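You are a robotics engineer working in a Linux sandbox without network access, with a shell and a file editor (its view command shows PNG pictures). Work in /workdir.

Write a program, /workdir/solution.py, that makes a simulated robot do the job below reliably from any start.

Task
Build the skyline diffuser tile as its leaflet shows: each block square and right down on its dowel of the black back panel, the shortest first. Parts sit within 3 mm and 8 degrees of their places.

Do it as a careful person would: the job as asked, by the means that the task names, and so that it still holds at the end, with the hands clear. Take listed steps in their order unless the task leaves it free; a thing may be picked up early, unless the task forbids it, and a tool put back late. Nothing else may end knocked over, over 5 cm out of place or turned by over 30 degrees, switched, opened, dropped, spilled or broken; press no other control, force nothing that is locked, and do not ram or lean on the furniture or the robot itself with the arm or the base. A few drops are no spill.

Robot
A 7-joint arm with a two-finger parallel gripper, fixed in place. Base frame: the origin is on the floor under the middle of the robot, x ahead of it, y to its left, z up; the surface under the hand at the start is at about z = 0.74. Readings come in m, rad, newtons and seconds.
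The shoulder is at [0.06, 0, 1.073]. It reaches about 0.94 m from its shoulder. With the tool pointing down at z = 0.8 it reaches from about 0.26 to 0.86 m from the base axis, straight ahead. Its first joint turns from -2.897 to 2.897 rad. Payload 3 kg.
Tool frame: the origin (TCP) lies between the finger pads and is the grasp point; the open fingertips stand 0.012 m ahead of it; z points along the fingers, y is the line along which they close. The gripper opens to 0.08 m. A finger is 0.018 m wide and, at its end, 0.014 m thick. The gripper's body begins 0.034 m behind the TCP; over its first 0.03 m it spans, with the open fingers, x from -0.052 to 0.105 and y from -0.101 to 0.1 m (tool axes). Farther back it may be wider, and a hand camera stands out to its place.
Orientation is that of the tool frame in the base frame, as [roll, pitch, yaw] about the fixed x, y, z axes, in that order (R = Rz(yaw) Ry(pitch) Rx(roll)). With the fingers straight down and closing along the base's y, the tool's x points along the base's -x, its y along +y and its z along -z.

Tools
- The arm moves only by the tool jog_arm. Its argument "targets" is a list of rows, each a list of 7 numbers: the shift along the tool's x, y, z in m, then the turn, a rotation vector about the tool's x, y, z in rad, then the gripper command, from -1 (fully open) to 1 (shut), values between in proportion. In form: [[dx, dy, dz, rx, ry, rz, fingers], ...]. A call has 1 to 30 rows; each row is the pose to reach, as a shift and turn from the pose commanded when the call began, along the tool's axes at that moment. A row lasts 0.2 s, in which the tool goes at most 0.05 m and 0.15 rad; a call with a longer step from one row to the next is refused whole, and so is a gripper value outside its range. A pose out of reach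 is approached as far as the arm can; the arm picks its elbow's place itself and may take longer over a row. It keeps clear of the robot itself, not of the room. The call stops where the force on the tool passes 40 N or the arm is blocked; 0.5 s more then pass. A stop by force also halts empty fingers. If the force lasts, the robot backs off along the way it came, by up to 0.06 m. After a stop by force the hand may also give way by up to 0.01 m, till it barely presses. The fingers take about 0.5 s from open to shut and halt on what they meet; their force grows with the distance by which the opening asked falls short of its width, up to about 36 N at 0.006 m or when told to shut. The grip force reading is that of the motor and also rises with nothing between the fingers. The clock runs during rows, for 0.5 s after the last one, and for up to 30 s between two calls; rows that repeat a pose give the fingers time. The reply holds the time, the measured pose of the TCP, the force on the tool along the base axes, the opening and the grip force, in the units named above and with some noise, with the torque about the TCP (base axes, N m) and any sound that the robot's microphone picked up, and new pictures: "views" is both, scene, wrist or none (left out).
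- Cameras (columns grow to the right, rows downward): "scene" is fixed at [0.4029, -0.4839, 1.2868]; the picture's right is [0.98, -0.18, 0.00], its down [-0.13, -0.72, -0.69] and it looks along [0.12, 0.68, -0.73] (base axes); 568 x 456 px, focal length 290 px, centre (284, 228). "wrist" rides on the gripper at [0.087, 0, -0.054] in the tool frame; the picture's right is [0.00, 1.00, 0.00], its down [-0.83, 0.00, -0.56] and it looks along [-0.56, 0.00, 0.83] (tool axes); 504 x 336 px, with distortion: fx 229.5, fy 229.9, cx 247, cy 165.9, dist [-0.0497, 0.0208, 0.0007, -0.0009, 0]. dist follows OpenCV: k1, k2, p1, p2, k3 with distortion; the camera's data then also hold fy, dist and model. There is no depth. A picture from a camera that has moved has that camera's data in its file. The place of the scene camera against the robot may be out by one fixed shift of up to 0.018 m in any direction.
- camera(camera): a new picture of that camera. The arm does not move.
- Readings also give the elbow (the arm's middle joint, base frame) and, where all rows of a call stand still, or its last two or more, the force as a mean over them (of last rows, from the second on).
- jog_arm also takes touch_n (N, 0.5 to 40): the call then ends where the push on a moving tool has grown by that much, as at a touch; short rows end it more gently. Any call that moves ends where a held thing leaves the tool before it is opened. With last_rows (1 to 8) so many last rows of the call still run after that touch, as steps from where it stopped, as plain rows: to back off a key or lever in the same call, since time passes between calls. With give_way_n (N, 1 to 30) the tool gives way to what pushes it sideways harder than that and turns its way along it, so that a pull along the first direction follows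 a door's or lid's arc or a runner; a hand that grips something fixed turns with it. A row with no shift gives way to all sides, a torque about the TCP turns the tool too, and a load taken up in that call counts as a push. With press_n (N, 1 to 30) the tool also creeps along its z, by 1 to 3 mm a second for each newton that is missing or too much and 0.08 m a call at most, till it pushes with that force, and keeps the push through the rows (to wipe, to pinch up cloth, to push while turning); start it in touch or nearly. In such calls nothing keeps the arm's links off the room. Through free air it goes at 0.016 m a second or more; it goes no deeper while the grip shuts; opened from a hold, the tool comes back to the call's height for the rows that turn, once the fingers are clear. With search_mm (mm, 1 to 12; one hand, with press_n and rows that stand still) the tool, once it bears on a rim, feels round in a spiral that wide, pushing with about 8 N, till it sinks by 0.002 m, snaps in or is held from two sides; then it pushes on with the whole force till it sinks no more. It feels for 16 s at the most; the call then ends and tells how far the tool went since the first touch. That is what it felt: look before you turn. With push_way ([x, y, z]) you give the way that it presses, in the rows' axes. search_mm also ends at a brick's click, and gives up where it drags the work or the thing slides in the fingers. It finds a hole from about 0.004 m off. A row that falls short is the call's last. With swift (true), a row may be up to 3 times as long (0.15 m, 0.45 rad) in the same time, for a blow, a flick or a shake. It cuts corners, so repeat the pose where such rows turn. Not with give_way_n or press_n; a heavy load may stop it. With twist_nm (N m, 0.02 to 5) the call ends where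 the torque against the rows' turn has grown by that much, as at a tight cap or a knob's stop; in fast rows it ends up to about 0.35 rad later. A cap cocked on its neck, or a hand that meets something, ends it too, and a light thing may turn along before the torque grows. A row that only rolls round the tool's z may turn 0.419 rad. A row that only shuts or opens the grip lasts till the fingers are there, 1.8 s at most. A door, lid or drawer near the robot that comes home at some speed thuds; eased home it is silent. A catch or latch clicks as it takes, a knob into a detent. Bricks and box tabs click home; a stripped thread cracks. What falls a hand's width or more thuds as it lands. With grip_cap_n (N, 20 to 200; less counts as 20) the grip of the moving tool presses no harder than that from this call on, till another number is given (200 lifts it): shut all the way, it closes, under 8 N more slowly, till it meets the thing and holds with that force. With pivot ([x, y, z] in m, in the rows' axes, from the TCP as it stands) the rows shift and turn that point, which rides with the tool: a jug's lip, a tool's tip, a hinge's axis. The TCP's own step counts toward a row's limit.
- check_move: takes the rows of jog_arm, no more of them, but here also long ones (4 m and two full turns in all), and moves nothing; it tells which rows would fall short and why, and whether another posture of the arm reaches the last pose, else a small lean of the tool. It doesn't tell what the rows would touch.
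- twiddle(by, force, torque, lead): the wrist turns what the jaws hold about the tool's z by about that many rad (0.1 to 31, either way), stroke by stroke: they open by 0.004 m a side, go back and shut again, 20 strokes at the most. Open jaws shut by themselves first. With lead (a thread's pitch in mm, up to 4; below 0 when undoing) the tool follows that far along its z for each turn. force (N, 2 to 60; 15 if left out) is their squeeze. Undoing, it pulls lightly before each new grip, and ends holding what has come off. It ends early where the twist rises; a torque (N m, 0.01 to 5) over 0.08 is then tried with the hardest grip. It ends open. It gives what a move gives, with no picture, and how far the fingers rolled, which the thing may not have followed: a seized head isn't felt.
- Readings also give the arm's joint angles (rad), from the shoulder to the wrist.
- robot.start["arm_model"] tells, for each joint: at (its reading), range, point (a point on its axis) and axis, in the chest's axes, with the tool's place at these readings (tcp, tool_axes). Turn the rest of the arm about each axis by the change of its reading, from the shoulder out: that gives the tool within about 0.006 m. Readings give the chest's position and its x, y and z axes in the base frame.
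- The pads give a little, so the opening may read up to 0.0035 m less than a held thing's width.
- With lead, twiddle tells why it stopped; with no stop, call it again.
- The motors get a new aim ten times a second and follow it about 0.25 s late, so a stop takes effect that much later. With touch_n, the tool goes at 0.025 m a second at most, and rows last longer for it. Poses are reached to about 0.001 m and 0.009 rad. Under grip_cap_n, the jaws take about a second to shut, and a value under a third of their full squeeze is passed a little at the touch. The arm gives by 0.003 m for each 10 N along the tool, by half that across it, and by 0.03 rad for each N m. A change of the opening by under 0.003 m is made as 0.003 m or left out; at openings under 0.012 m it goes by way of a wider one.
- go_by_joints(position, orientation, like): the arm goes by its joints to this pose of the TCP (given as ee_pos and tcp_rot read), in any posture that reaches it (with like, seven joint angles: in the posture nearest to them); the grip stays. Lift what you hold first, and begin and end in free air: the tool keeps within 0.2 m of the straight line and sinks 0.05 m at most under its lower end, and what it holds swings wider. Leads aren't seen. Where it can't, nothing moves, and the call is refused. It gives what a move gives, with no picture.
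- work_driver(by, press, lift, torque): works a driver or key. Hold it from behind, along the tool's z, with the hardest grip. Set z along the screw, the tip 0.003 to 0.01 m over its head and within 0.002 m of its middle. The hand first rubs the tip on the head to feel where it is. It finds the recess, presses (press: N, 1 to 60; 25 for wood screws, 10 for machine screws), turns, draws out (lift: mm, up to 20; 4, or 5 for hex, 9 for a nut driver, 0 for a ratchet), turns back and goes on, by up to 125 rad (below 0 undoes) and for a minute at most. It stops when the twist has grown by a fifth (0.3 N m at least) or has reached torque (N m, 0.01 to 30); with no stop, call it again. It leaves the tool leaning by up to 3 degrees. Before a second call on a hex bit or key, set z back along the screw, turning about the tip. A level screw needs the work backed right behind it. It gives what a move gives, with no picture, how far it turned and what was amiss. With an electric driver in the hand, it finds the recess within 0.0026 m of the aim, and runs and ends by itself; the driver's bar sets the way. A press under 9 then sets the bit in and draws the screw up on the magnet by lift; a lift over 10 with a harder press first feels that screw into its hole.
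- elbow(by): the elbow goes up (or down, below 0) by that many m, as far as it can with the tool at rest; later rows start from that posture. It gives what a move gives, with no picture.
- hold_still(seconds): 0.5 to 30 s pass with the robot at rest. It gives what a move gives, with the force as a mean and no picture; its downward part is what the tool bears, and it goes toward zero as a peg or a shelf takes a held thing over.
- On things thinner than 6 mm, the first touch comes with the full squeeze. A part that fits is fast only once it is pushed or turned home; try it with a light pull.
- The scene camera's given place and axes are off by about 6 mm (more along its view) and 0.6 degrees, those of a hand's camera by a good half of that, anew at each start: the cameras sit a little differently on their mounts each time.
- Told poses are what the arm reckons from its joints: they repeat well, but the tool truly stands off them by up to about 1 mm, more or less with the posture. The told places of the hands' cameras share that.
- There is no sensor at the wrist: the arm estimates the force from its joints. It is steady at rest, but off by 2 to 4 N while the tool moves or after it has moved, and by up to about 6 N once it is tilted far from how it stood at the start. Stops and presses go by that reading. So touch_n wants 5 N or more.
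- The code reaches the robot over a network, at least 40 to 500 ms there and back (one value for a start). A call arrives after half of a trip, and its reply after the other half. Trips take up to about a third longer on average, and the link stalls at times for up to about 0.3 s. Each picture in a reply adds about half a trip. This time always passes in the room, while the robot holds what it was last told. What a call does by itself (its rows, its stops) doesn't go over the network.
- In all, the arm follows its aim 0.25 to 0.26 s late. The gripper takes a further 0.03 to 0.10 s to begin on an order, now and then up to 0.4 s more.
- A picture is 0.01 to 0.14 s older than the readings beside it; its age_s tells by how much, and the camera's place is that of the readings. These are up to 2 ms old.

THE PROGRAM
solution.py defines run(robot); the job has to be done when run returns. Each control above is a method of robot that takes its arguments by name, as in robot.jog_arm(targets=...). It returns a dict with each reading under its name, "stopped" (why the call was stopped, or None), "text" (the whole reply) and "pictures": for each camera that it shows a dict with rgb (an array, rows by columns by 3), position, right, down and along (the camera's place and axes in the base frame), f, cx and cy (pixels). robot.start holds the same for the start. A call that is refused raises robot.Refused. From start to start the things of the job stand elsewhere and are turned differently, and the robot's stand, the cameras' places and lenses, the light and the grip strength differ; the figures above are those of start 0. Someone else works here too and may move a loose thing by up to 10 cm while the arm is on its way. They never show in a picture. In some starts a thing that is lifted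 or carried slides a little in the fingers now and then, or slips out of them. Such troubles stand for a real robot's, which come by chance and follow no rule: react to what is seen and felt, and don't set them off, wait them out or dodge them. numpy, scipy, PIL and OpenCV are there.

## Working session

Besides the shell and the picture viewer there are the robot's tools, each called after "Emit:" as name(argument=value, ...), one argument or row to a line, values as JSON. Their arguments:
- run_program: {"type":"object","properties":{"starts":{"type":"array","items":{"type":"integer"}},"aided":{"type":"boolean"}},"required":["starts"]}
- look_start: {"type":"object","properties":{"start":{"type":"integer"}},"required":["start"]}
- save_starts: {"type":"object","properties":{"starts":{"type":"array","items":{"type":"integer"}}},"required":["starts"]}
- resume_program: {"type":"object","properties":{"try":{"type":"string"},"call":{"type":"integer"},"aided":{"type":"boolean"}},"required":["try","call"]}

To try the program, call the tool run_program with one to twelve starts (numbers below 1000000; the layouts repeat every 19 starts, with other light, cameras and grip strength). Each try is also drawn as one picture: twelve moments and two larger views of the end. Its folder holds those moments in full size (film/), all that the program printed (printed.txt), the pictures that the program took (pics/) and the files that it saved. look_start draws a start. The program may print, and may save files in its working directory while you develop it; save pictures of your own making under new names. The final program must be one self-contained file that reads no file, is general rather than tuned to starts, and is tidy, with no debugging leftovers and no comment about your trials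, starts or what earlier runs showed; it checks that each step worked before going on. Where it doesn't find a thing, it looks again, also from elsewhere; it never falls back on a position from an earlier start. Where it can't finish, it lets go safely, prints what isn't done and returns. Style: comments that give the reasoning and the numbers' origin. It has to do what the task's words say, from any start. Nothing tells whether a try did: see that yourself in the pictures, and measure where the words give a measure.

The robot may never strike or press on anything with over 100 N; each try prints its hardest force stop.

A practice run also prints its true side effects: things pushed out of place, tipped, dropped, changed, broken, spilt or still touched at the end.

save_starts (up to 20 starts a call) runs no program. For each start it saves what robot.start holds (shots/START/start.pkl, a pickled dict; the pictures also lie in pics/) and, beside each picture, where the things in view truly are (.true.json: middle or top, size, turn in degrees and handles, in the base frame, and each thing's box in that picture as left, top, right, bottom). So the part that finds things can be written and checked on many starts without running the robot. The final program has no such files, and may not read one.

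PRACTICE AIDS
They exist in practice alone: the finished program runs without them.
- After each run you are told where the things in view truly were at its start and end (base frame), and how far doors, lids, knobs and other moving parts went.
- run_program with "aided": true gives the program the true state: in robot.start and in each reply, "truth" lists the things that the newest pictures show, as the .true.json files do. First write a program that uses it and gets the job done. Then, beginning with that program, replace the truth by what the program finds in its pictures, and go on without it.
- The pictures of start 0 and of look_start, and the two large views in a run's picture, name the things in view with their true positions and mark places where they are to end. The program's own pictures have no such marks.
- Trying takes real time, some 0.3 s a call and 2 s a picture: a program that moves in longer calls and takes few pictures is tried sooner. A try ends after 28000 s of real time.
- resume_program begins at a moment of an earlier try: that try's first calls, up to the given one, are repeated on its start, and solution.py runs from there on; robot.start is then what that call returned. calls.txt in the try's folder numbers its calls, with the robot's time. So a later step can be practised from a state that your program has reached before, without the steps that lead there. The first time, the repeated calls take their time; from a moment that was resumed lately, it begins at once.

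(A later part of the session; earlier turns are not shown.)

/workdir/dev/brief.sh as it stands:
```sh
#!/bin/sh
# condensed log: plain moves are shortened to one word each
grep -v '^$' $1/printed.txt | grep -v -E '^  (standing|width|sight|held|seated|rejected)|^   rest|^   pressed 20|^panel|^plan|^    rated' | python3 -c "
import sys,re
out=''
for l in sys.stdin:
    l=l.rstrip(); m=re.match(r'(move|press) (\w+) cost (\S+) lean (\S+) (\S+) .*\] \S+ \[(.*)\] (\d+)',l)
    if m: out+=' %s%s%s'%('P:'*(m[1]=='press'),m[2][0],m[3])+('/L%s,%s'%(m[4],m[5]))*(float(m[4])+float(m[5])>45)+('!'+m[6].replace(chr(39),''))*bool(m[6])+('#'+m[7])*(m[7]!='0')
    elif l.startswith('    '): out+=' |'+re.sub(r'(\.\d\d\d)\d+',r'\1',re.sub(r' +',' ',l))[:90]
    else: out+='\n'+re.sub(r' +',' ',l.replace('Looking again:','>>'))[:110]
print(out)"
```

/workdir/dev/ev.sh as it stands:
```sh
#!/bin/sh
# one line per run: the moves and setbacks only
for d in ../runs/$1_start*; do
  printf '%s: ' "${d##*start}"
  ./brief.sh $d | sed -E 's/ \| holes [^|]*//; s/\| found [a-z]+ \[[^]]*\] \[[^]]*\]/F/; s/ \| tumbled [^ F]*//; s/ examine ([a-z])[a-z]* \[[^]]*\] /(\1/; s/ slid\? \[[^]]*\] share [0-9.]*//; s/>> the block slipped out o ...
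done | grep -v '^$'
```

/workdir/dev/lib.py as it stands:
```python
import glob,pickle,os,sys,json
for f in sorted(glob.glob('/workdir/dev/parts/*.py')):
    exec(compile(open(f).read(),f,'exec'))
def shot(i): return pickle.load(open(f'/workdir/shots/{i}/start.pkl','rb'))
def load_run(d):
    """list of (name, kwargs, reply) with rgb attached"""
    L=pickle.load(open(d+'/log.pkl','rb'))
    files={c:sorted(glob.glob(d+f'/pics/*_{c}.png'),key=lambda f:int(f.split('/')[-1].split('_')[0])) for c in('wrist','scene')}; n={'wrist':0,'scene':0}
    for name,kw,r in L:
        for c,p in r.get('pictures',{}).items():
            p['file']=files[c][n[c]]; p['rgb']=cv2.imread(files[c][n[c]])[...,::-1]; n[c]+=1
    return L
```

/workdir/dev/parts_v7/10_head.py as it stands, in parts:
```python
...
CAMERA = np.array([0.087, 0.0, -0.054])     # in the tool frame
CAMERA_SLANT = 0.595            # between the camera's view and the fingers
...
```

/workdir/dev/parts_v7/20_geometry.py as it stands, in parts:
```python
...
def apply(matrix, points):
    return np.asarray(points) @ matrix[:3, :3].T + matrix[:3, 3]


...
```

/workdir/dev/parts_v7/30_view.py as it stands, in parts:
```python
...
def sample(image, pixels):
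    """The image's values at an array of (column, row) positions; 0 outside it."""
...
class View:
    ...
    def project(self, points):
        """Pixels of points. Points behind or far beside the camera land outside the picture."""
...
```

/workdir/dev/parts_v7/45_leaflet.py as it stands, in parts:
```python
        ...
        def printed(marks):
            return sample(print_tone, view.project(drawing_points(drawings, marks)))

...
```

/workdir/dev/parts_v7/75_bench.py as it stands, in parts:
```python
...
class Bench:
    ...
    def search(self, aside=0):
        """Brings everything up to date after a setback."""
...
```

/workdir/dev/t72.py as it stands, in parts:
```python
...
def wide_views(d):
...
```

Emit:
run_program(
  starts=[3023,3024,3025,3026,3027,3028,3029,3030,3031,3032,3033,3034],
)

```text
start 3023: the program ran to its end; ended at 627 s after 361 calls; force stops 0; side effects: none; picture: runs/027_start3023/film.png
truly, at the start (base frame, m): white diffuser block middle [0.298, 0.552, 0.754], turned -120.0 degrees; white diffuser block middle [0.391, 0.29, 0.754], turned -2.0 degrees; orange diffuser block middle [0.671, 0.141, 0.762], turned -19.0 degrees; orange diffuser block middle [0.287, 0.289, 0.762], turned 130.0 degrees; teal diffuser block middle [0.401, 0.605, 0.769], turned -90.0 degrees; teal diffuser block middle [0.423, 0.201, 0.769], turned -49.0 degrees; grey diffuser block middle [0.67, 0.354, 0.777], turned -17.0 degrees; grey diffuser block middle [0.205, 0.3, 0.777], turned -65.0 degrees; brown diffuser block middle [0.601, 0.414, 0.784], turned 150.0 degrees; brown diffuser block middle [0.312, 0.383, 0.784], turned 32.0 degrees
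truly, at the end (base frame, m): white diffuser block middle [0.355, 0.451, 0.766], turned -45.0 degrees; white diffuser block middle [0.442, 0.421, 0.766], turned -45.0 degrees; orange diffuser block middle [0.384, 0.421, 0.774], turned 45.0 degrees; orange diffuser block middle [0.471, 0.393, 0.774], turned -45.0 degrees; teal diffuser block middle [0.384, 0.48, 0.781], turned -45.0 degrees; teal diffuser block middle [0.443, 0.363, 0.781], turned -45.0 degrees; grey diffuser block middle [0.414, 0.392, 0.789], turned 45.0 degrees; grey diffuser block middle [0.5, 0.362, 0.789], turned -45.0 degrees; brown diffuser block middle [0.471, 0.334, 0.796], turned 135.0 degrees; brown diffuser block middle [0.412, 0.45, 0.796], turned 45.0 degrees; diffuser leaflet middle [0.703, 0.584, 0.873], turned -44.0 degrees

start 3024: the program ran to its end; ended at 873 s after 500 calls; force stops 0; side effects: none; picture: runs/027_start3024/film.png
truly, at the start (base frame, m): white diffuser block middle [0.566, 0.321, 0.754], turned 24.0 degrees; white diffuser block middle [0.438, 0.16, 0.754], turned 101.0 degrees; orange diffuser block middle [0.483, -0.061, 0.762], turned 172.0 degrees; orange diffuser block middle [0.375, 0.137, 0.762], turned -85.0 degrees; teal diffuser block middle [0.65, 0.366, 0.769], turned -65.0 degrees; teal diffuser block middle [0.461, 0.022, 0.769], turned -108.0 degrees; grey diffuser block middle [0.65, -0.072, 0.777], turned -95.0 degrees; grey diffuser block middle [0.354, 0.218, 0.777], turned -36.0 degrees; brown diffuser block middle [0.556, -0.061, 0.784], turned 97.0 degrees; brown diffuser block middle [0.382, 0.338, 0.784], turned 148.0 degrees
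truly, at the end (base frame, m): white diffuser block middle [0.519, 0.216, 0.766], turned 90.0 degrees; white diffuser block middle [0.56, 0.134, 0.766], turned 180.0 degrees; orange diffuser block middle [0.56, 0.093, 0.774], turned -90.0 degrees; orange diffuser block middle [0.519, 0.175, 0.774], turned -90.0 degrees; teal diffuser block middle [0.56, 0.217, 0.781], turned 180.0 degrees; teal diffuser block middle [0.519, 0.094, 0.781], turned -90.0 degrees; grey diffuser block middle [0.519, 0.134, 0.789], turned 0.0 degrees; grey diffuser block middle [0.56, 0.052, 0.789], turned -90.0 degrees; brown diffuser block middle [0.519, 0.053, 0.796], turned 90.0 degrees; brown diffuser block middle [0.56, 0.175, 0.796], turned 180.0 degrees; diffuser leaflet middle [0.823, 0.114, 0.873], turned -95.0 degrees; red scrap tray middle [0.38, -0.305, 0.752], turned -90.0 degrees

start 3025: the program ran to its end; ended at 628 s after 370 calls; force stops 0; side effects: none; picture: runs/027_start3025/film.png
truly, at the start (base frame, m): white diffuser block middle [0.63, 0.247, 0.754], turned 1.0 degrees; white diffuser block middle [0.432, 0.099, 0.754], turned -88.0 degrees; orange diffuser block middle [0.712, -0.107, 0.762], turned -12.0 degrees; orange diffuser block middle [0.413, 0.176, 0.762], turned -112.0 degrees; teal diffuser block middle [0.712, 0.176, 0.769], turned -30.0 degrees; teal diffuser block middle [0.44, -0.062, 0.769], turned -97.0 degrees; grey diffuser block middle [0.537, -0.14, 0.777], turned -70.0 degrees; grey diffuser block middle [0.359, 0.107, 0.777], turned -102.0 degrees; brown diffuser block middle [0.668, -0.039, 0.784], turned -104.0 degrees; brown diffuser block middle [0.508, 0.228, 0.784], turned 52.0 degrees
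truly, at the end (base frame, m): white diffuser block middle [0.52, 0.166, 0.766], turned 89.0 degrees; white diffuser block middle [0.561, 0.085, 0.766], turned -1.0 degrees; orange diffuser block middle [0.561, 0.044, 0.774], turned 180.0 degrees; orange diffuser block middle [0.52, 0.125, 0.774], turned -90.0 degrees; teal diffuser block middle [0.561, 0.168, 0.781], turned -90.0 degrees; teal diffuser block middle [0.519, 0.044, 0.781], turned -180.0 degrees; grey diffuser block middle [0.52, 0.084, 0.789], turned 90.0 degrees; grey diffuser block middle [0.561, 0.003, 0.789], turned 0.0 degrees; brown diffuser block middle [0.56, 0.126, 0.796], turned -90.0 degrees; brown diffuser block middle [0.519, 0.004, 0.796], turned 0.0 degrees; diffuser leaflet middle [0.86, 0.147, 0.873], turned -91.0 degrees; red scrap tray middle [0.38, -0.355, 0.752], turned -90.0 degrees

start 3026: the program ran to its end; ended at 505 s after 283 calls; force stops 0; side effects: none; picture: runs/027_start3026/film.png
truly, at the start (base frame, m): white diffuser block middle [0.552, 0.223, 0.754], turned -110.0 degrees; white diffuser block middle [0.313, -0.107, 0.754], turned -100.0 degrees; orange diffuser block middle [0.475, -0.304, 0.762], turned 123.0 degrees; orange diffuser block middle [0.402, 0.087, 0.762], turned -73.0 degrees; teal diffuser block middle [0.612, 0.144, 0.769], turned -85.0 degrees; teal diffuser block middle [0.466, -0.187, 0.769], turned -54.0 degrees; grey diffuser block middle [0.665, -0.211, 0.777], turned 17.0 degrees; grey diffuser block middle [0.334, 0.187, 0.777], turned 100.0 degrees; brown diffuser block middle [0.573, -0.223, 0.784], turned 64.0 degrees; brown diffuser block middle [0.437, 0.17, 0.784], turned 123.0 degrees
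truly, at the end (base frame, m): white diffuser block middle [0.519, 0.066, 0.766], turned -90.0 degrees; white diffuser block middle [0.561, -0.015, 0.766], turned 180.0 degrees; orange diffuser block middle [0.52, 0.026, 0.774], turned -180.0 degrees; orange diffuser block middle [0.561, -0.057, 0.774], turned -90.0 degrees; teal diffuser block middle [0.519, -0.057, 0.781], turned -90.0 degrees; teal diffuser block middle [0.56, 0.066, 0.781], turned 0.0 degrees; grey diffuser block middle [0.519, -0.015, 0.789], turned -90.0 degrees; grey diffuser block middle [0.56, -0.097, 0.789], turned 90.0 degrees; brown diffuser block middle [0.519, -0.097, 0.796], turned 90.0 degrees; brown diffuser block middle [0.56, 0.026, 0.796], turned -180.0 degrees; diffuser leaflet middle [0.853, 0.052, 0.873], turned -90.0 degrees

start 3027: the program ran to its end; ended at 473 s after 276 calls; force stops 0; side effects: none; picture: runs/027_start3027/film.png
truly, at the start (base frame, m): white diffuser block middle [0.332, 0.657, 0.754], turned -55.0 degrees; white diffuser block middle [0.436, 0.331, 0.754], turned 3.0 degrees; orange diffuser block middle [0.58, 0.198, 0.762], turned -100.0 degrees; orange diffuser block middle [0.287, 0.478, 0.762], turned -25.0 degrees; teal diffuser block middle [0.447, 0.646, 0.769], turned -48.0 degrees; teal diffuser block middle [0.301, 0.344, 0.769], turned -58.0 degrees; grey diffuser block middle [0.62, 0.35, 0.777], turned -99.0 degrees; grey diffuser block middle [0.243, 0.399, 0.777], turned 97.0 degrees; brown diffuser block middle [0.638, 0.438, 0.784], turned 121.0 degrees; brown diffuser block middle [0.192, 0.521, 0.784], turned -101.0 degrees
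truly, at the end (base frame, m): white diffuser block middle [0.355, 0.52, 0.766], turned -135.0 degrees; white diffuser block middle [0.442, 0.491, 0.766], turned -45.0 degrees; orange diffuser block middle [0.384, 0.491, 0.774], turned -46.0 degrees; orange diffuser block middle [0.472, 0.463, 0.774], turned -45.0 degrees; teal diffuser block middle [0.442, 0.433, 0.781], turned -45.0 degrees; teal diffuser block middle [0.384, 0.549, 0.781], turned -45.0 degrees; grey diffuser block middle [0.413, 0.462, 0.789], turned -45.0 degrees; grey diffuser block middle [0.5, 0.434, 0.789], turned 45.0 degrees; brown diffuser block middle [0.47, 0.405, 0.796], turned 135.0 degrees; brown diffuser block middle [0.412, 0.521, 0.796], turned -45.0 degrees; diffuser leaflet middle [0.69, 0.657, 0.873], turned -45.0 degrees

start 3028: the program ran to its end; ended at 531 s after 322 calls; force stops 0; side effects: none; picture: runs/027_start3028/film.png
truly, at the start (base frame, m): white diffuser block middle [0.361, 0.801, 0.754], turned -63.0 degrees; white diffuser block middle [0.378, 0.438, 0.754], turned 113.0 degrees; orange diffuser block middle [0.521, 0.343, 0.762], turned -7.0 degrees; orange diffuser block middle [0.293, 0.469, 0.762], turned -31.0 degrees; teal diffuser block middle [0.357, 0.692, 0.769], turned 129.0 degrees; teal diffuser block middle [0.374, 0.329, 0.769], turned 44.0 degrees; grey diffuser block middle [0.65, 0.297, 0.777], turned 18.0 degrees; grey diffuser block middle [0.16, 0.483, 0.777], turned -152.0 degrees; brown diffuser block middle [0.566, 0.493, 0.784], turned -33.0 degrees; brown diffuser block middle [0.256, 0.579, 0.784], turned 46.0 degrees
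truly, at the end (base frame, m): white diffuser block middle [0.441, 0.563, 0.766], turned -45.0 degrees; white diffuser block middle [0.354, 0.591, 0.766], turned 135.0 degrees; orange diffuser block middle [0.471, 0.533, 0.774], turned 45.0 degrees; orange diffuser block middle [0.384, 0.563, 0.774], turned -44.0 degrees; teal diffuser block middle [0.442, 0.505, 0.781], turned 135.0 degrees; teal diffuser block middle [0.384, 0.62, 0.781], turned 46.0 degrees; grey diffuser block middle [0.413, 0.533, 0.789], turned 135.0 degrees; grey diffuser block middle [0.499, 0.505, 0.789], turned -135.0 degrees; brown diffuser block middle [0.412, 0.591, 0.796], turned -45.0 degrees; brown diffuser block middle [0.471, 0.475, 0.796], turned 45.0 degrees; diffuser leaflet middle [0.625, 0.646, 0.873], turned -42.0 degrees

start 3029: the program ran to its end; ended at 2220 s after 1258 calls; force stops 0; side effects: none; picture: runs/027_start3029/film.png
truly, at the start (base frame, m): white diffuser block middle [0.479, 0.269, 0.754], turned -62.0 degrees; white diffuser block middle [0.336, 0.098, 0.754], turned -110.0 degrees; orange diffuser block middle [0.501, -0.217, 0.762], turned 4.0 degrees; orange diffuser block middle [0.422, 0.09, 0.762], turned -39.0 degrees; teal diffuser block middle [0.667, 0.177, 0.769], turned 37.0 degrees; teal diffuser block middle [0.445, -0.127, 0.769], turned -109.0 degrees; grey diffuser block middle [0.592, -0.145, 0.777], turned -90.0 degrees; grey diffuser block middle [0.327, 0.192, 0.777], turned 60.0 degrees; brown diffuser block middle [0.657, -0.017, 0.784], turned -43.0 degrees; brown diffuser block middle [0.458, 0.19, 0.784], turned 109.0 degrees; diffuser leaflet middle [0.817, -0.022, 0.873], turned -93.0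 degrees; red scrap tray middle [0.38, -0.405, 0.752], turned -90.0 degrees
truly, at the end (base frame, m): white diffuser block middle [0.519, 0.117, 0.766], turned 180.0 degrees; white diffuser block middle [0.561, 0.035, 0.766], turned -91.0 degrees; orange diffuser block middle [0.519, 0.075, 0.774], turned 90.0 degrees; orange diffuser block middle [0.56, -0.006, 0.774], turned 0.0 degrees; teal diffuser block middle [0.561, 0.117, 0.781], turned -90.0 degrees; teal diffuser block middle [0.519, -0.007, 0.781], turned 0.0 degrees; grey diffuser block middle [0.52, 0.034, 0.789], turned 0.0 degrees; grey diffuser block middle [0.56, -0.047, 0.789], turned 90.0 degrees; brown diffuser block middle [0.56, 0.076, 0.796], turned 0.0 degrees; brown diffuser block middle [0.519, -0.048, 0.796], turned 90.0 degrees; diffuser leaflet middle [0.817, -0.022, 0.873], turned -93.0 degrees

start 3030: the program ran to its end; ended at 495 s after 287 calls; force stops 0; side effects: none; picture: runs/027_start3030/film.png
truly, at the start (base frame, m): white diffuser block middle [0.242, 0.727, 0.754], turned 57.0 degrees; white diffuser block middle [0.315, 0.44, 0.754], turned -40.0 degrees; orange diffuser block middle [0.536, 0.313, 0.762], turned 46.0 degrees; orange diffuser block middle [0.26, 0.404, 0.762], turned 132.0 degrees; teal diffuser block middle [0.327, 0.766, 0.769], turned -59.0 degrees; teal diffuser block middle [0.322, 0.356, 0.769], turned -35.0 degrees; grey diffuser block middle [0.579, 0.246, 0.777], turned -117.0 degrees; grey diffuser block middle [0.175, 0.567, 0.777], turned -71.0 degrees; brown diffuser block middle [0.533, 0.524, 0.784], turned 58.0 degrees; brown diffuser block middle [0.213, 0.643, 0.784], turned 141.0 degrees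; red scrap tray middle [0.555, 0.124, 0.752], turned -45.0 degrees
truly, at the end (base frame, m): white diffuser block middle [0.372, 0.562, 0.766], turned -45.0 degrees; white diffuser block middle [0.285, 0.591, 0.766], turned -135.0 degrees; orange diffuser block middle [0.314, 0.562, 0.774], turned -135.0 degrees; orange diffuser block middle [0.401, 0.534, 0.774], turned 135.0 degrees; teal diffuser block middle [0.314, 0.62, 0.781], turned 45.0 degrees; teal diffuser block middle [0.371, 0.504, 0.781], turned -45.0 degrees; grey diffuser block middle [0.429, 0.505, 0.789], turned -135.0 degrees; grey diffuser block middle [0.344, 0.533, 0.789], turned -47.0 degrees; brown diffuser block middle [0.4, 0.475, 0.796], turned 45.0 degrees; brown diffuser block middle [0.343, 0.591, 0.796], turned 135.0 degrees; diffuser leaflet middle [0.531, 0.821, 0.873], turned -45.0 degrees

start 3031: the program ran to its end; ended at 466 s after 296 calls; force stops 0; side effects: none; picture: runs/027_start3031/film.png
truly, at the start (base frame, m): white diffuser block middle [0.581, 0.232, 0.754], turned -102.0 degrees; white diffuser block middle [0.408, -0.007, 0.754], turned -71.0 degrees; orange diffuser block middle [0.563, -0.211, 0.762], turned -80.0 degrees; orange diffuser block middle [0.427, 0.066, 0.762], turned 53.0 degrees; teal diffuser block middle [0.683, 0.232, 0.769], turned -114.0 degrees; teal diffuser block middle [0.486, -0.17, 0.769], turned -21.0 degrees; grey diffuser block middle [0.644, -0.221, 0.777], turned 44.0 degrees; grey diffuser block middle [0.342, 0.108, 0.777], turned -180.0 degrees; brown diffuser block middle [0.69, 0.016, 0.784], turned -87.0 degrees; brown diffuser block middle [0.457, 0.268, 0.784], turned 30.0 degrees
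truly, at the end (base frame, m): white diffuser block middle [0.56, 0.035, 0.766], turned -90.0 degrees; white diffuser block middle [0.519, 0.116, 0.766], turned -90.0 degrees; orange diffuser block middle [0.561, -0.007, 0.774], turned 0.0 degrees; orange diffuser block middle [0.519, 0.076, 0.774], turned -180.0 degrees; teal diffuser block middle [0.56, 0.118, 0.781], turned -90.0 degrees; teal diffuser block middle [0.519, -0.006, 0.781], turned 0.0 degrees; grey diffuser block middle [0.52, 0.035, 0.789], turned 90.0 degrees; grey diffuser block middle [0.561, -0.047, 0.789], turned -180.0 degrees; brown diffuser block middle [0.519, -0.047, 0.796], turned -90.0 degrees; brown diffuser block middle [0.56, 0.076, 0.796], turned -90.0 degrees; diffuser leaflet middle [0.839, -0.043, 0.873], turned -91.0 degrees

start 3032: the program ran to its end; ended at 462 s after 290 calls; force stops 0; side effects: none; picture: runs/027_start3032/film.png
truly, at the start (base frame, m): white diffuser block middle [0.508, 0.321, 0.754], turned -117.0 degrees; white diffuser block middle [0.362, 0.115, 0.754], turned -135.0 degrees; orange diffuser block middle [0.528, -0.057, 0.762], turned 34.0 degrees; orange diffuser block middle [0.366, 0.242, 0.762], turned 40.0 degrees; teal diffuser block middle [0.661, 0.224, 0.769], turned 5.0 degrees; teal diffuser block middle [0.413, 0.035, 0.769], turned 115.0 degrees; grey diffuser block middle [0.648, -0.007, 0.777], turned 153.0 degrees; grey diffuser block middle [0.361, 0.335, 0.777], turned -111.0 degrees; brown diffuser block middle [0.632, -0.079, 0.784], turned 132.0 degrees; brown diffuser block middle [0.445, 0.246, 0.784], turned 94.0 degrees; red scrap tray middle [0.38, -0.305, 0.752], turned -90.0 degrees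; microphone capsule middle [0.59, -0.345, 0.753], turned -90.0 degrees; microphone sleeve middle [0.59, -0.425, 0.77], turned -90.0 degrees
truly, at the end (base frame, m): white diffuser block middle [0.561, 0.135, 0.766], turned 90.0 degrees; white diffuser block middle [0.52, 0.217, 0.766], turned 91.0 degrees; orange diffuser block middle [0.519, 0.175, 0.774], turned 90.0 degrees; orange diffuser block middle [0.561, 0.094, 0.774], turned -90.0 degrees; teal diffuser block middle [0.519, 0.094, 0.781], turned 0.0 degrees; teal diffuser block middle [0.56, 0.217, 0.781], turned 90.0 degrees; grey diffuser block middle [0.52, 0.134, 0.789], turned 179.0 degrees; grey diffuser block middle [0.56, 0.053, 0.789], turned 180.0 degrees; brown diffuser block middle [0.56, 0.176, 0.796], turned -180.0 degrees; brown diffuser block middle [0.519, 0.052, 0.796], turned 90.0 degrees; diffuser leaflet middle [0.856, 0.116, 0.873], turned -90.0 degrees

start 3033: the program ran to its end; ended at 1135 s after 604 calls; force stops 0; side effects: none; picture: runs/027_start3033/film.png
truly, at the start (base frame, m): white diffuser block middle [0.582, 0.291, 0.754], turned 153.0 degrees; white diffuser block middle [0.415, 0.07, 0.754], turned -95.0 degrees; orange diffuser block middle [0.549, -0.189, 0.762], turned 178.0 degrees; orange diffuser block middle [0.434, 0.152, 0.762], turned -118.0 degrees; teal diffuser block middle [0.67, 0.243, 0.769], turned -75.0 degrees; teal diffuser block middle [0.339, -0.083, 0.769], turned -147.0 degrees; grey diffuser block middle [0.545, -0.314, 0.777], turned -40.0 degrees; grey diffuser block middle [0.32, 0.191, 0.777], turned -57.0 degrees; brown diffuser block middle [0.692, -0.122, 0.784], turned 14.0 degrees;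 brown diffuser block middle [0.506, 0.217, 0.784], turned 43.0 degrees; red scrap tray middle [0.38, -0.405, 0.752], turned -90.0 degrees
truly, at the end (base frame, m): white diffuser block middle [0.561, 0.035, 0.766], turned 0.0 degrees; white diffuser block middle [0.52, 0.118, 0.766], turned -90.0 degrees; orange diffuser block middle [0.561, -0.006, 0.774], turned -90.0 degrees; orange diffuser block middle [0.52, 0.077, 0.774], turned 90.0 degrees; teal diffuser block middle [0.519, -0.006, 0.781], turned 180.0 degrees; teal diffuser block middle [0.56, 0.117, 0.781], turned 180.0 degrees; grey diffuser block middle [0.519, 0.035, 0.789], turned 91.0 degrees; grey diffuser block middle [0.56, -0.047, 0.789], turned -90.0 degrees; brown diffuser block middle [0.561, 0.076, 0.796], turned 0.0 degrees; brown diffuser block middle [0.519, -0.047, 0.796], turned 0.0 degrees; diffuser leaflet middle [0.856, 0.0, 0.873], turned -92.0 degrees

start 3034: the program ran to its end; ended at 530 s after 287 calls; force stops 0; side effects: none; picture: runs/027_start3034/film.png
truly, at the start (base frame, m): white diffuser block middle [0.195, 0.724, 0.754], turned -38.0 degrees; white diffuser block middle [0.315, 0.403, 0.754], turned 71.0 degrees; orange diffuser block middle [0.609, 0.348, 0.762], turned -31.0 degrees; orange diffuser block middle [0.247, 0.511, 0.762], turned 55.0 degrees; teal diffuser block middle [0.302, 0.722, 0.769], turned 1.0 degrees; teal diffuser block middle [0.374, 0.328, 0.769], turned 21.0 degrees; grey diffuser block middle [0.616, 0.48, 0.777], turned -141.0 degrees; grey diffuser block middle [0.166, 0.492, 0.777], turned 37.0 degrees; brown diffuser block middle [0.538, 0.515, 0.784], turned 148.0 degrees; brown diffuser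 block middle [0.119, 0.579, 0.784], turned -77.0 degrees
truly, at the end (base frame, m): white diffuser block middle [0.372, 0.562, 0.766], turned -45.0 degrees; white diffuser block middle [0.285, 0.591, 0.766], turned 135.0 degrees; orange diffuser block middle [0.314, 0.562, 0.774], turned 45.0 degrees; orange diffuser block middle [0.401, 0.533, 0.774], turned 135.0 degrees; teal diffuser block middle [0.313, 0.621, 0.781], turned -45.0 degrees; teal diffuser block middle [0.371, 0.505, 0.781], turned 45.0 degrees; grey diffuser block middle [0.343, 0.533, 0.789], turned -135.0 degrees; grey diffuser block middle [0.429, 0.504, 0.789], turned -135.0 degrees; brown diffuser block middle [0.4, 0.476, 0.796], turned 135.0 degrees; brown diffuser block middle [0.342, 0.592, 0.796], turned -135.0 degrees; diffuser leaflet middle [0.519, 0.791, 0.873], turned -56.0 degrees
```

```bash
cd /workdir/dev; ./ev.sh 027 | grep -v 3029; ./brief.sh ../runs/027_start3029 | sed -E 's/ \| holes [^|]*//; s/\| found [a-z]+ /F/; s/ \| tumbled [^ F]*//' | cut -c1-190
```

```text
3023:  w6 w19!teal t2 (t4F 0.9 w3 o3 o5 gone? grey [0.204 0.3 0.777] 0.1 0.86 >> a block near the hand has been moved. gone? grey [0.204 0.3 0.777] 0.15 2.0 (g4F 0.76 o10 t0 t1 g1 g1 b0 b0 10 of 10 
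3024:  w3 w4 o3 o17!brown b4 (b4 gone? brown [0.38 0.339 0.784] 0.59 0.82F 0.56 o1 t0 t1 g0 g2 b0 b1 SLIP (b4 (b4F 0.56 b14 SLIP (b4F 0.33 P:b2 (b4F 0.42 b10 (b4F 0.4 b0 10 of 10 
3025:  w21!brown b5 (b4F 0.68 w4 w6 o1 o18!brown b4 (b4F 0.62 o2 t1 t3 g1 g1 b0 b0 10 of 10 
3026:  w5 w6 o1 o3 t0 t0 g1 g4 b0 b0 10 of 10 
3027:  w4 w4 o1 o4 t0 t2 g1 g2 b0 b0 10 of 10 
3028:  w4 w30!teal t7 (t4F 0.5 w14 o1 o3 t1 t1 g1 g4 b0 b3 10 of 10 
3030:  w5 w7 o1 o2 t0 t2 g0 g1 b0 b0 10 of 10 
3031:  w4 w6 o1 o2 t0 t1 g1 g2 b1 b2 10 of 10 
3032:  w9 w6 o3 o14#1 UNW 10 of 10 
3033:  w4 w22!brown b4 (b4F 0.71 w6 SLIP (w4F 0.79 w19 SLIP (w4F 0.55 w3 o1 >> the orange block is not where it was. (o4F 0.8 o1 o4 t0 t4 g0 g4 b0 b0 SLIP (b4F 0.68 b14 (b4F 0.45 b8 (b4F 0.78 b0 10 of 10 
3034:  w3 w4 o1 o2 t0 t0 g1 g1 b0 b0 10 of 10 
 w8.8 w28.7!grey g9.7
>> the block slipped out of the fingers.
 examine grey [0.33 0.191 0.776] 4F[0.329 0.191 0.776] [0. 0. 1.] 0.71 w28.7!grey g9.3
>> the block slipped out of the fingers.
 examine grey [0.335 0.271 0.76 ] 3F[0.346 0.256 0.76 ] [-0.61 0.79 -0. ] 0.62 g17.1/L30,49
 examine grey [ 0.41 -0.005 0.777] 4F[ 0.410 -0.012 0.776] [-0. -0. 1.] 0.75 w12.7
>> the block slipped out of the fingers.
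 examine white [0.527 0.061 0.76 ] 4F[0.519 0.056 0.771] [-0.12 0.99 -0. ] 0.55 w30.8/L20,48!brown b6.4
 examine brown [0.41 0.205 0.784] 4F[0.409 0.204 0.784 ] [0. 0. 1.] 0.67 w14.8/L20,48
 examine white [ 0.41 -0.215 0.758] 4F[ 0.413 -0.209 0.754 ] [0. 0. 1.] 0.56 w4.1 o1.2 o4.9
>> the block slipped out of the fingers.
 examine orange [ 0.533 -0.044 0.76 ] 4F[ 0.544 -0.048 0.779] [ 0.04 -1. 0. ] 0.64 P:o8.0
 examine orange [ 0.475 -0.048 0.78 ] 4F[ 0.537 -0.048 0.779] [ 0.01 -1. 0.01] 0.62 P:o7.6
 examine orange [ 0.468 -0.048 0.78 ] 4F[ 0.500 -0.049 0.778] [ 0.04 -1. 0.01] 0.67 o30.7/L40,43!teal t6.5
 examine teal [0.41 0.085 0.769] 4F[0.410 0.084 0.769 ] [-0. 0. 1.] 0.8 o13.4/L40,43
 slid? [-1.3, -0.1, -3.1, 0.1, -2.5, -0.8] share 0.95
 unwound [-0.6 -0.5 0. 2.4 0. 1.2 -0.1]
 examine orange [ 0.47 -0.245 0.766] 4F[ 0.475 -0.251 0.761] [0. 0. 1.] 0.77 o4.8
>> the block slipped out of the fingers.
 examine orange [0.467 0.004 0.76 ] 4F[0.467 0.001 0.768] [ 0.26 -0.01 -0.97] 0.6 o29.9/L31,31!grey g7.0
 examine grey [ 0.38 -0.125 0.777] 4F[ 0.380 -0.124 0.776] [ 0. -0. 1.] 0.57 o14.1/L31,31
>> the block slipped out of the fingers.
 gone? grey [ 0.593 -0.145 0.776] 0.15 2.0
 examine grey [ 0.61 -0.139 0.776] 4F[ 0.609 -0.139 0.775] [-0.01 0. 1. ] 0.57
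 examine orange [ 0.477 -0.124 0.761] 4F[ 0.477 -0.125 0.76 ] [-0.56 0.83 0. ] 0.66 o26.6/L20,53!grey g8.5
 examine grey [0.5 0.235 0.776] 4F[0.500 0.234 0.776] [0. 0. 1.] 0.62 o10.5/L20,53
>> the block slipped out of the fingers.
 examine orange [ 0.479 -0.124 0.761] 4F[ 0.478 -0.125 0.76 ] [-0.6 0.8 -0. ] 0.81 o13.5/L20,53
 examine orange [ 0.471 -0.216 0.764] 4F[ 0.468 -0.220 0.761] [-0. 0. 1.] 0.78 o1.9 o5.2
>> the block slipped out of the fingers.
 examine orange [0.421 0. 0.761] 4F[ 0.419 -0.000 0.76 ] [-0.68 0.73 -0. ] 0.63 o29.4/L20,53!teal t8.5
 examine teal [ 0.561 -0.335 0.768] 4F[ 0.56 -0.335 0.769] [-0. 0. 1.] 0.71 o13.6/L20,53
 examine orange [ 0.471 -0.216 0.763] 4F[ 0.465 -0.225 0.761] [-0. 0. 1.] 0.82 o7.3 t0.4
>> the block slipped out of the fingers.
 examine teal [ 0.524 -0.257 0.76 ] 4F[ 0.524 -0.248 0.76 ] [ 0.41 0.91 -0. ] 0.71 t24.0/L30,46!grey g5.5
 examine grey [ 0.41 -0.066 0.777] 4F[ 0.409 -0.064 0.776] [-0. 0. 1.] 0.71 t7.9/L40,36
 slid? [-1.1, 0.6, 1.9, 0.7, 50.1, -0.1] share 0.83
 examine teal [ 0.501 -0.245 0.772] 4F[ 0.503 -0.238 0.769 ] [0. 0. 1.] 0.89 t1.3 t3.5 g1.1 g0.9 b0.5 b3.0
10 of 10 blocks are on their dowels.
```

```bash
cd /workdir/dev; python3 - <<'E'
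import glob,re,numpy as np
F=[];N=[]
for f in sorted(glob.glob('../runs/02[4-9]_*/printed.txt')):
    t=open(f).read()
    for seg in t.split('  examine ')[1:]:
        seg=re.split(r'\n(?=move|press|Looking|Stopping)',seg)[0]
        m=re.search(r'found (\w+) .*\] (\S+)\n',seg+'\n'); r=re.search(r'rated \[(.*)\]',seg); tb=re.search(r'tumbled (\S+)',seg)
        if m: F.append((float(m[2]),m[1],f.split('/')[2]))
        elif r: N.append((max([float(x) for x in r[1].split(',') if x]+([float(tb[1])] if tb else [])+[-1]),seg.split('\n')[0],f.split('/')[2]))
print(len(F),sorted(F)[:14]); print(len(N),sorted(N)[::-1][:10])
E
grep -n -A4 "examine brown" ../runs/027_start3024/printed.txt | grep -v -- '^--' | cut -c1-120 | tail -25; grep -n "def certainty" -B1 -A14 parts/50_blocks.py;  grep -n "def rate_poses" -A34 parts/50_blocks.py
```

```text
198 [(0.33, 'brown', '027_start3024'), (0.4, 'brown', '027_start3024'), (0.41, 'brown', '024_start2007'), (0.41, 'white', '026_start3012'), (0.42, 'brown', '027_start3024'), (0.42, 'grey', '026_start3012'), (0.43, 'white', '025_start3006'), (0.45, 'brown', '025_start3004'), (0.45, 'brown', '027_start3033'), (0.45, 'white', '026_start3014'), (0.46, 'grey', '026_start3021'), (0.46, 'white', '025_start3009'), (0.47, 'brown', '025_start3004'), (0.47, 'white', '025_start3006')]
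51 [(0.38, 'grey [ 0.573 -0.053  0.76 ] 4', '025_start2007'), (0.33, 'grey [0.328 0.486 0.76 ] 4', '024_start2009'), (0.32, 'grey [0.328 0.486 0.76 ] 4', '024_start2009'), (0.28, 'brown [0.382 0.353 0.76 ] 4', '027_start3024'), (0.27, 'grey [0.406 0.45  0.76 ] 4', '024_start2009'), (0.24, 'grey [0.567 0.115 0.76 ] 4', '025_start2007'), (0.22, 'grey [0.567 0.115 0.76 ] 4', '025_start2007'), (0.2, 'grey [0.567 0.115 0.76 ] 4', '025_start2007'), (0.15, 'grey [0.442 0.227 0.74 ] 4', '025_start2007'), (0.15, 'brown [0.489 0.106 0.76 ] 4', '024_start2007')]
50-    tumbled 0.56
51-    holes 0.032486822471874593 None
123:  examine brown [0.382 0.353 0.76 ] 4
124-    rated [0.04, 0.03, 0.0, 0.0, 0.01, 0.01, 0.0, 0.01]
125-    tumbled 0.28
126:  examine brown [0.43  0.305 0.76 ] 4
127-    rated [0.52, 0.56, 0.01, 0.01, 0.01, 0.02, 0.01, 0.01]
128-    tumbled 0.43
129-    holes 0.7556225061416626 0.02162897400557995
130-    found brown [0.4014 0.3325 0.76  ] [-0.62  0.79  0.  ] 0.56
146:  examine brown [ 0.577 -0.04   0.76 ] 4
147-    rated [0.33, 0.33, 0.02, 0.0, 0.02, 0.01, 0.02, 0.0]
148-    tumbled 0.29
149-    holes 0.036540351808071136 0.29282045364379883
150-    found brown [ 0.5475 -0.0319  0.76  ] [ 0.99 -0.15 -0.  ] 0.33
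153:  examine brown [ 0.487 -0.067  0.76 ] 4
154-    rated [0.42, 0.42, 0.01, 0.01, 0.03, 0.01, 0.02, 0.0]
155-    tumbled 0.39
156-    holes 0.03901240974664688 0.4298244118690491
157-    found brown [ 0.487 -0.068  0.76 ] [ 0.99 -0.15 -0.  ] 0.42
164:  examine brown [ 0.468 -0.115  0.784] 4
165-    rated [0.01, 0.0, 0.4, 0.0, 0.01, 0.07, 0.01, 0.02]
166-    tumbled 0.39
167-    holes None 0.02486491468723962
168-    found brown [ 0.4677 -0.1168  0.784 ] [ 0. -0.  1.] 0.4
51-
52:def certainty(views, screens, block, share):
53-    """That a fitted block is really there. Its edges count most: the hand's shadow dulls its colour."""
54-    return share ** 2 * np.sqrt(rate_poses(views, screens, block.colour, block.at[None])[0][0])
55-
56-
57-def best_pose(views, screens, colour, poses):
58-    """The block at that one of the poses which explains the views best."""
59-    return block_at(colour, poses[np.argmax(rate_poses(views, screens, colour, poses)[0])])
60-
61-
62-def variations(at, shifts, turns):
63-    """The pose under every combination of the shifts and the turns, both in base axes."""
64-    poses = np.tile(at, (len(shifts), len(turns), 1, 1))
65-    poses[:, :, :3, :3] = turn(turns) @ at[:3, :3]
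66-    poses[:, :, :3, 3] += shifts[:, None]
20:def rate_poses(views, screens, colour, poses):
21-    """How well a block at each pose explains the views (0 to 1), and how much of it they show.
22-
23-    A block is there if the pictures have edges along its visible edges and its colour on its
24-    visible faces. screens: per view, the other things that may hide it.
25-    """
26-    size = np.array([SIDE, SIDE, HEIGHTS[colour]])
27-    centres, axes = poses[:, None, :3, 3], np.swapaxes(poses[:, :3, :3], 1, 2)
28-    points, tangents, faces = edge_points(size, 4)
29-    points, tangents = points @ axes + centres, tangents @ axes
30-    patch = lattice((-0.55, 0.55), (-0.55, 0.55), (0,))
31-    spots = np.concatenate([n + np.roll(patch, k % 3 + 1, axis=1) for k, n in enumerate(FACE_NORMALS)])
32-    spots = (spots * size / 2) @ axes + centres
33-    upward = np.clip(np.repeat(FACE_NORMALS, 4, 0) @ axes, 0, 1)[..., 2]
34-    total = shown = 0
35-    for view, screen in zip(views, screens):
36-        square = facing(np.einsum("nij,nj->ni", axes, view.eye - centres[:, 0]), size)
37-        pixels, across = view.normals(points, tangents)
38-        visible = square[:, faces].max(-1) > 0
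39-        weight = visible * view.sees(screen, points)
40-        x, y = across[..., 0], across[..., 1]
41-        slope = np.sum(sample(view.slopes, pixels) * np.stack([x * x, 2 * x * y, y * y], -1), -1)
42-        # Wood grain and soft shadows change by about 0.02 a pixel, a block's edges by 0.1 or more.
43-        edges = np.sum(weight * slope / (slope + 0.045 ** 2), 1) / (weight.sum(1) + 1e-6)
44-        area = np.repeat(np.maximum(square, 0), 4, 1) * view.sees(screen, spots)
45-        alike = likeness(sample(view.tone, view.project(spots)), colour, upward)
46-        paint = np.sum(area * alike, 1) / (area.sum(1) + 1e-6)
47-        share = (weight.sum(1) / visible.sum(1).clip(1)) ** 2
48-        total, shown = total + share * edges * paint, shown + share
49-    return total / np.maximum(shown, 0.5), shown
50-
51-
52-def certainty(views, screens, block, share):
53-    """That a fitted block is really there. Its edges count most: the hand's shadow dulls its colour."""
54-    return share ** 2 * np.sqrt(rate_poses(views, screens, block.colour, block.at[None])[0][0])
```

```bash
cd /workdir/dev; export OMP_NUM_THREADS=1 OPENBLAS_NUM_THREADS=1; cat > t78.py <<'E'
from t72 import *
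panel,V=wide_views('../runs/027_start3024')
out=[]
for spot in ([0.382,0.353,0.76],[0.577,-0.04,0.76]):
    spot=np.array(spot)
    vs=[v for v in V if np.linalg.norm(v.project(spot[None])[0]-(247,147))<6 and np.linalg.norm(v.eye-spot)<.32][-4:]
    print([v.i for v in vs],vs[0].reference)
    out.append(np.hstack([v.rgb[20:290,100:400,::-1].astype(np.uint8) for v in vs]))
cv2.imwrite('/tmp/o.png',np.vstack(out))
E
python3 t78.py
```

```text
Traceback (most recent call last):
  File "/workdir/dev/t78.py", line 7, in <module>
    print([v.i for v in vs],vs[0].reference)
                            ~~^^^
IndexError: list index out of range
```

View /tmp/o.png

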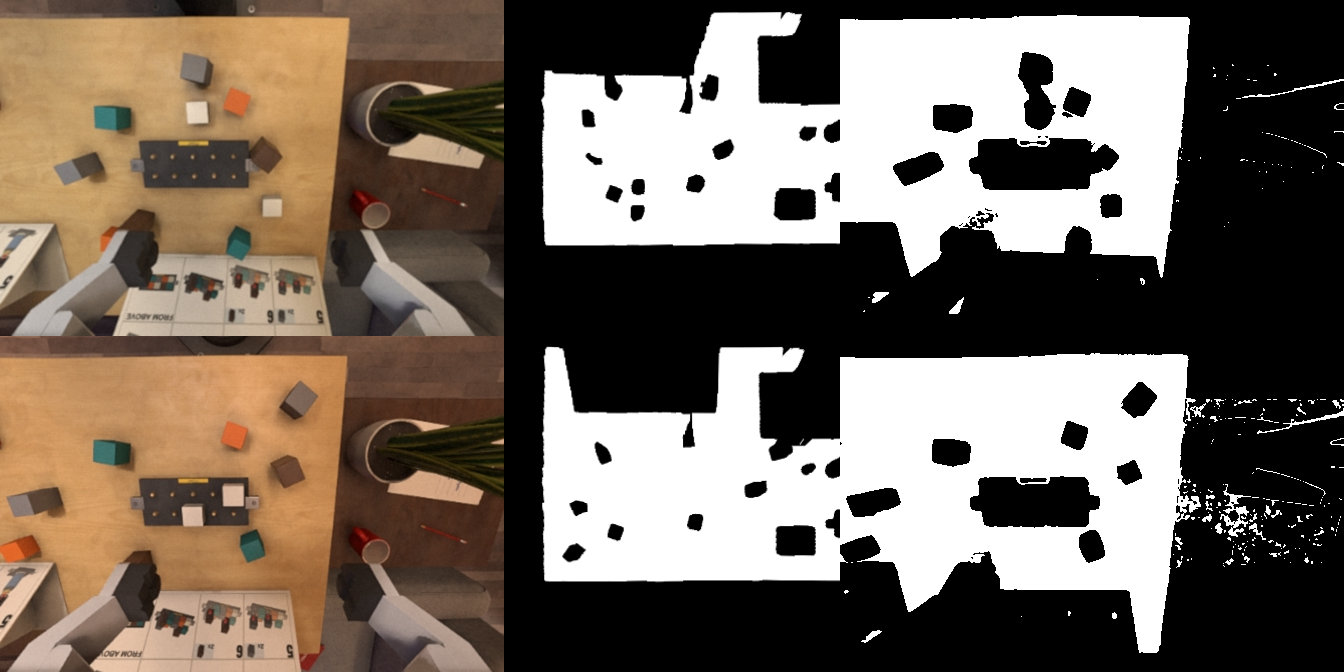

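```bash
cd /workdir/dev; export OMP_NUM_THREADS=1 OPENBLAS_NUM_THREADS=1; cat > t78.py <<'E'
from t72 import *
panel,V=wide_views('../runs/027_start3024')
SIGHT=np.array([-np.sin(CAMERA_SLANT+0.08),0,np.cos(CAMERA_SLANT+0.08)])
def views_at(V,spot):
    return [v for v in V if min(np.linalg.norm(apply(v.tool,CAMERA+d*SIGHT)-spot) for d in (.23,.3))<.007]
out=[]
for spot in ([0.382,0.353,0.76],[0.577,-0.04,0.76]):
    vs=views_at(V,np.array(spot))[-4:]
    print([v.i for v in vs],vs[0].reference)
    out.append(np.hstack([v.rgb[50:290,100:400,::-1].astype(np.uint8) for v in vs]))
    for v in vs: print(sample(v.tone,v.project(np.array([[0.4014,0.3325,0.78] if spot[1]>0 else [0.5475,-0.0319,0.78]]))).round(2))
cv2.imwrite('/tmp/o.png',np.vstack(out))
E
python3 t78.py
```

```text
[320, 324, 328, 332] [219.13449 165.7309  106.43433]
[[-1.6   0.15  0.08]]
[[-0.94  0.15  0.1 ]]
[[-1.33  0.12  0.14]]
[[-1.45  0.21  0.02]]
[387, 391, 395, 399] [219.13449 165.7309  106.43433]
[[-1.01  0.04  0.23]]
[[-0.99  0.11  0.17]]
[[-1.65  0.24  0.09]]
[[-0.89  0.11  0.13]]
```

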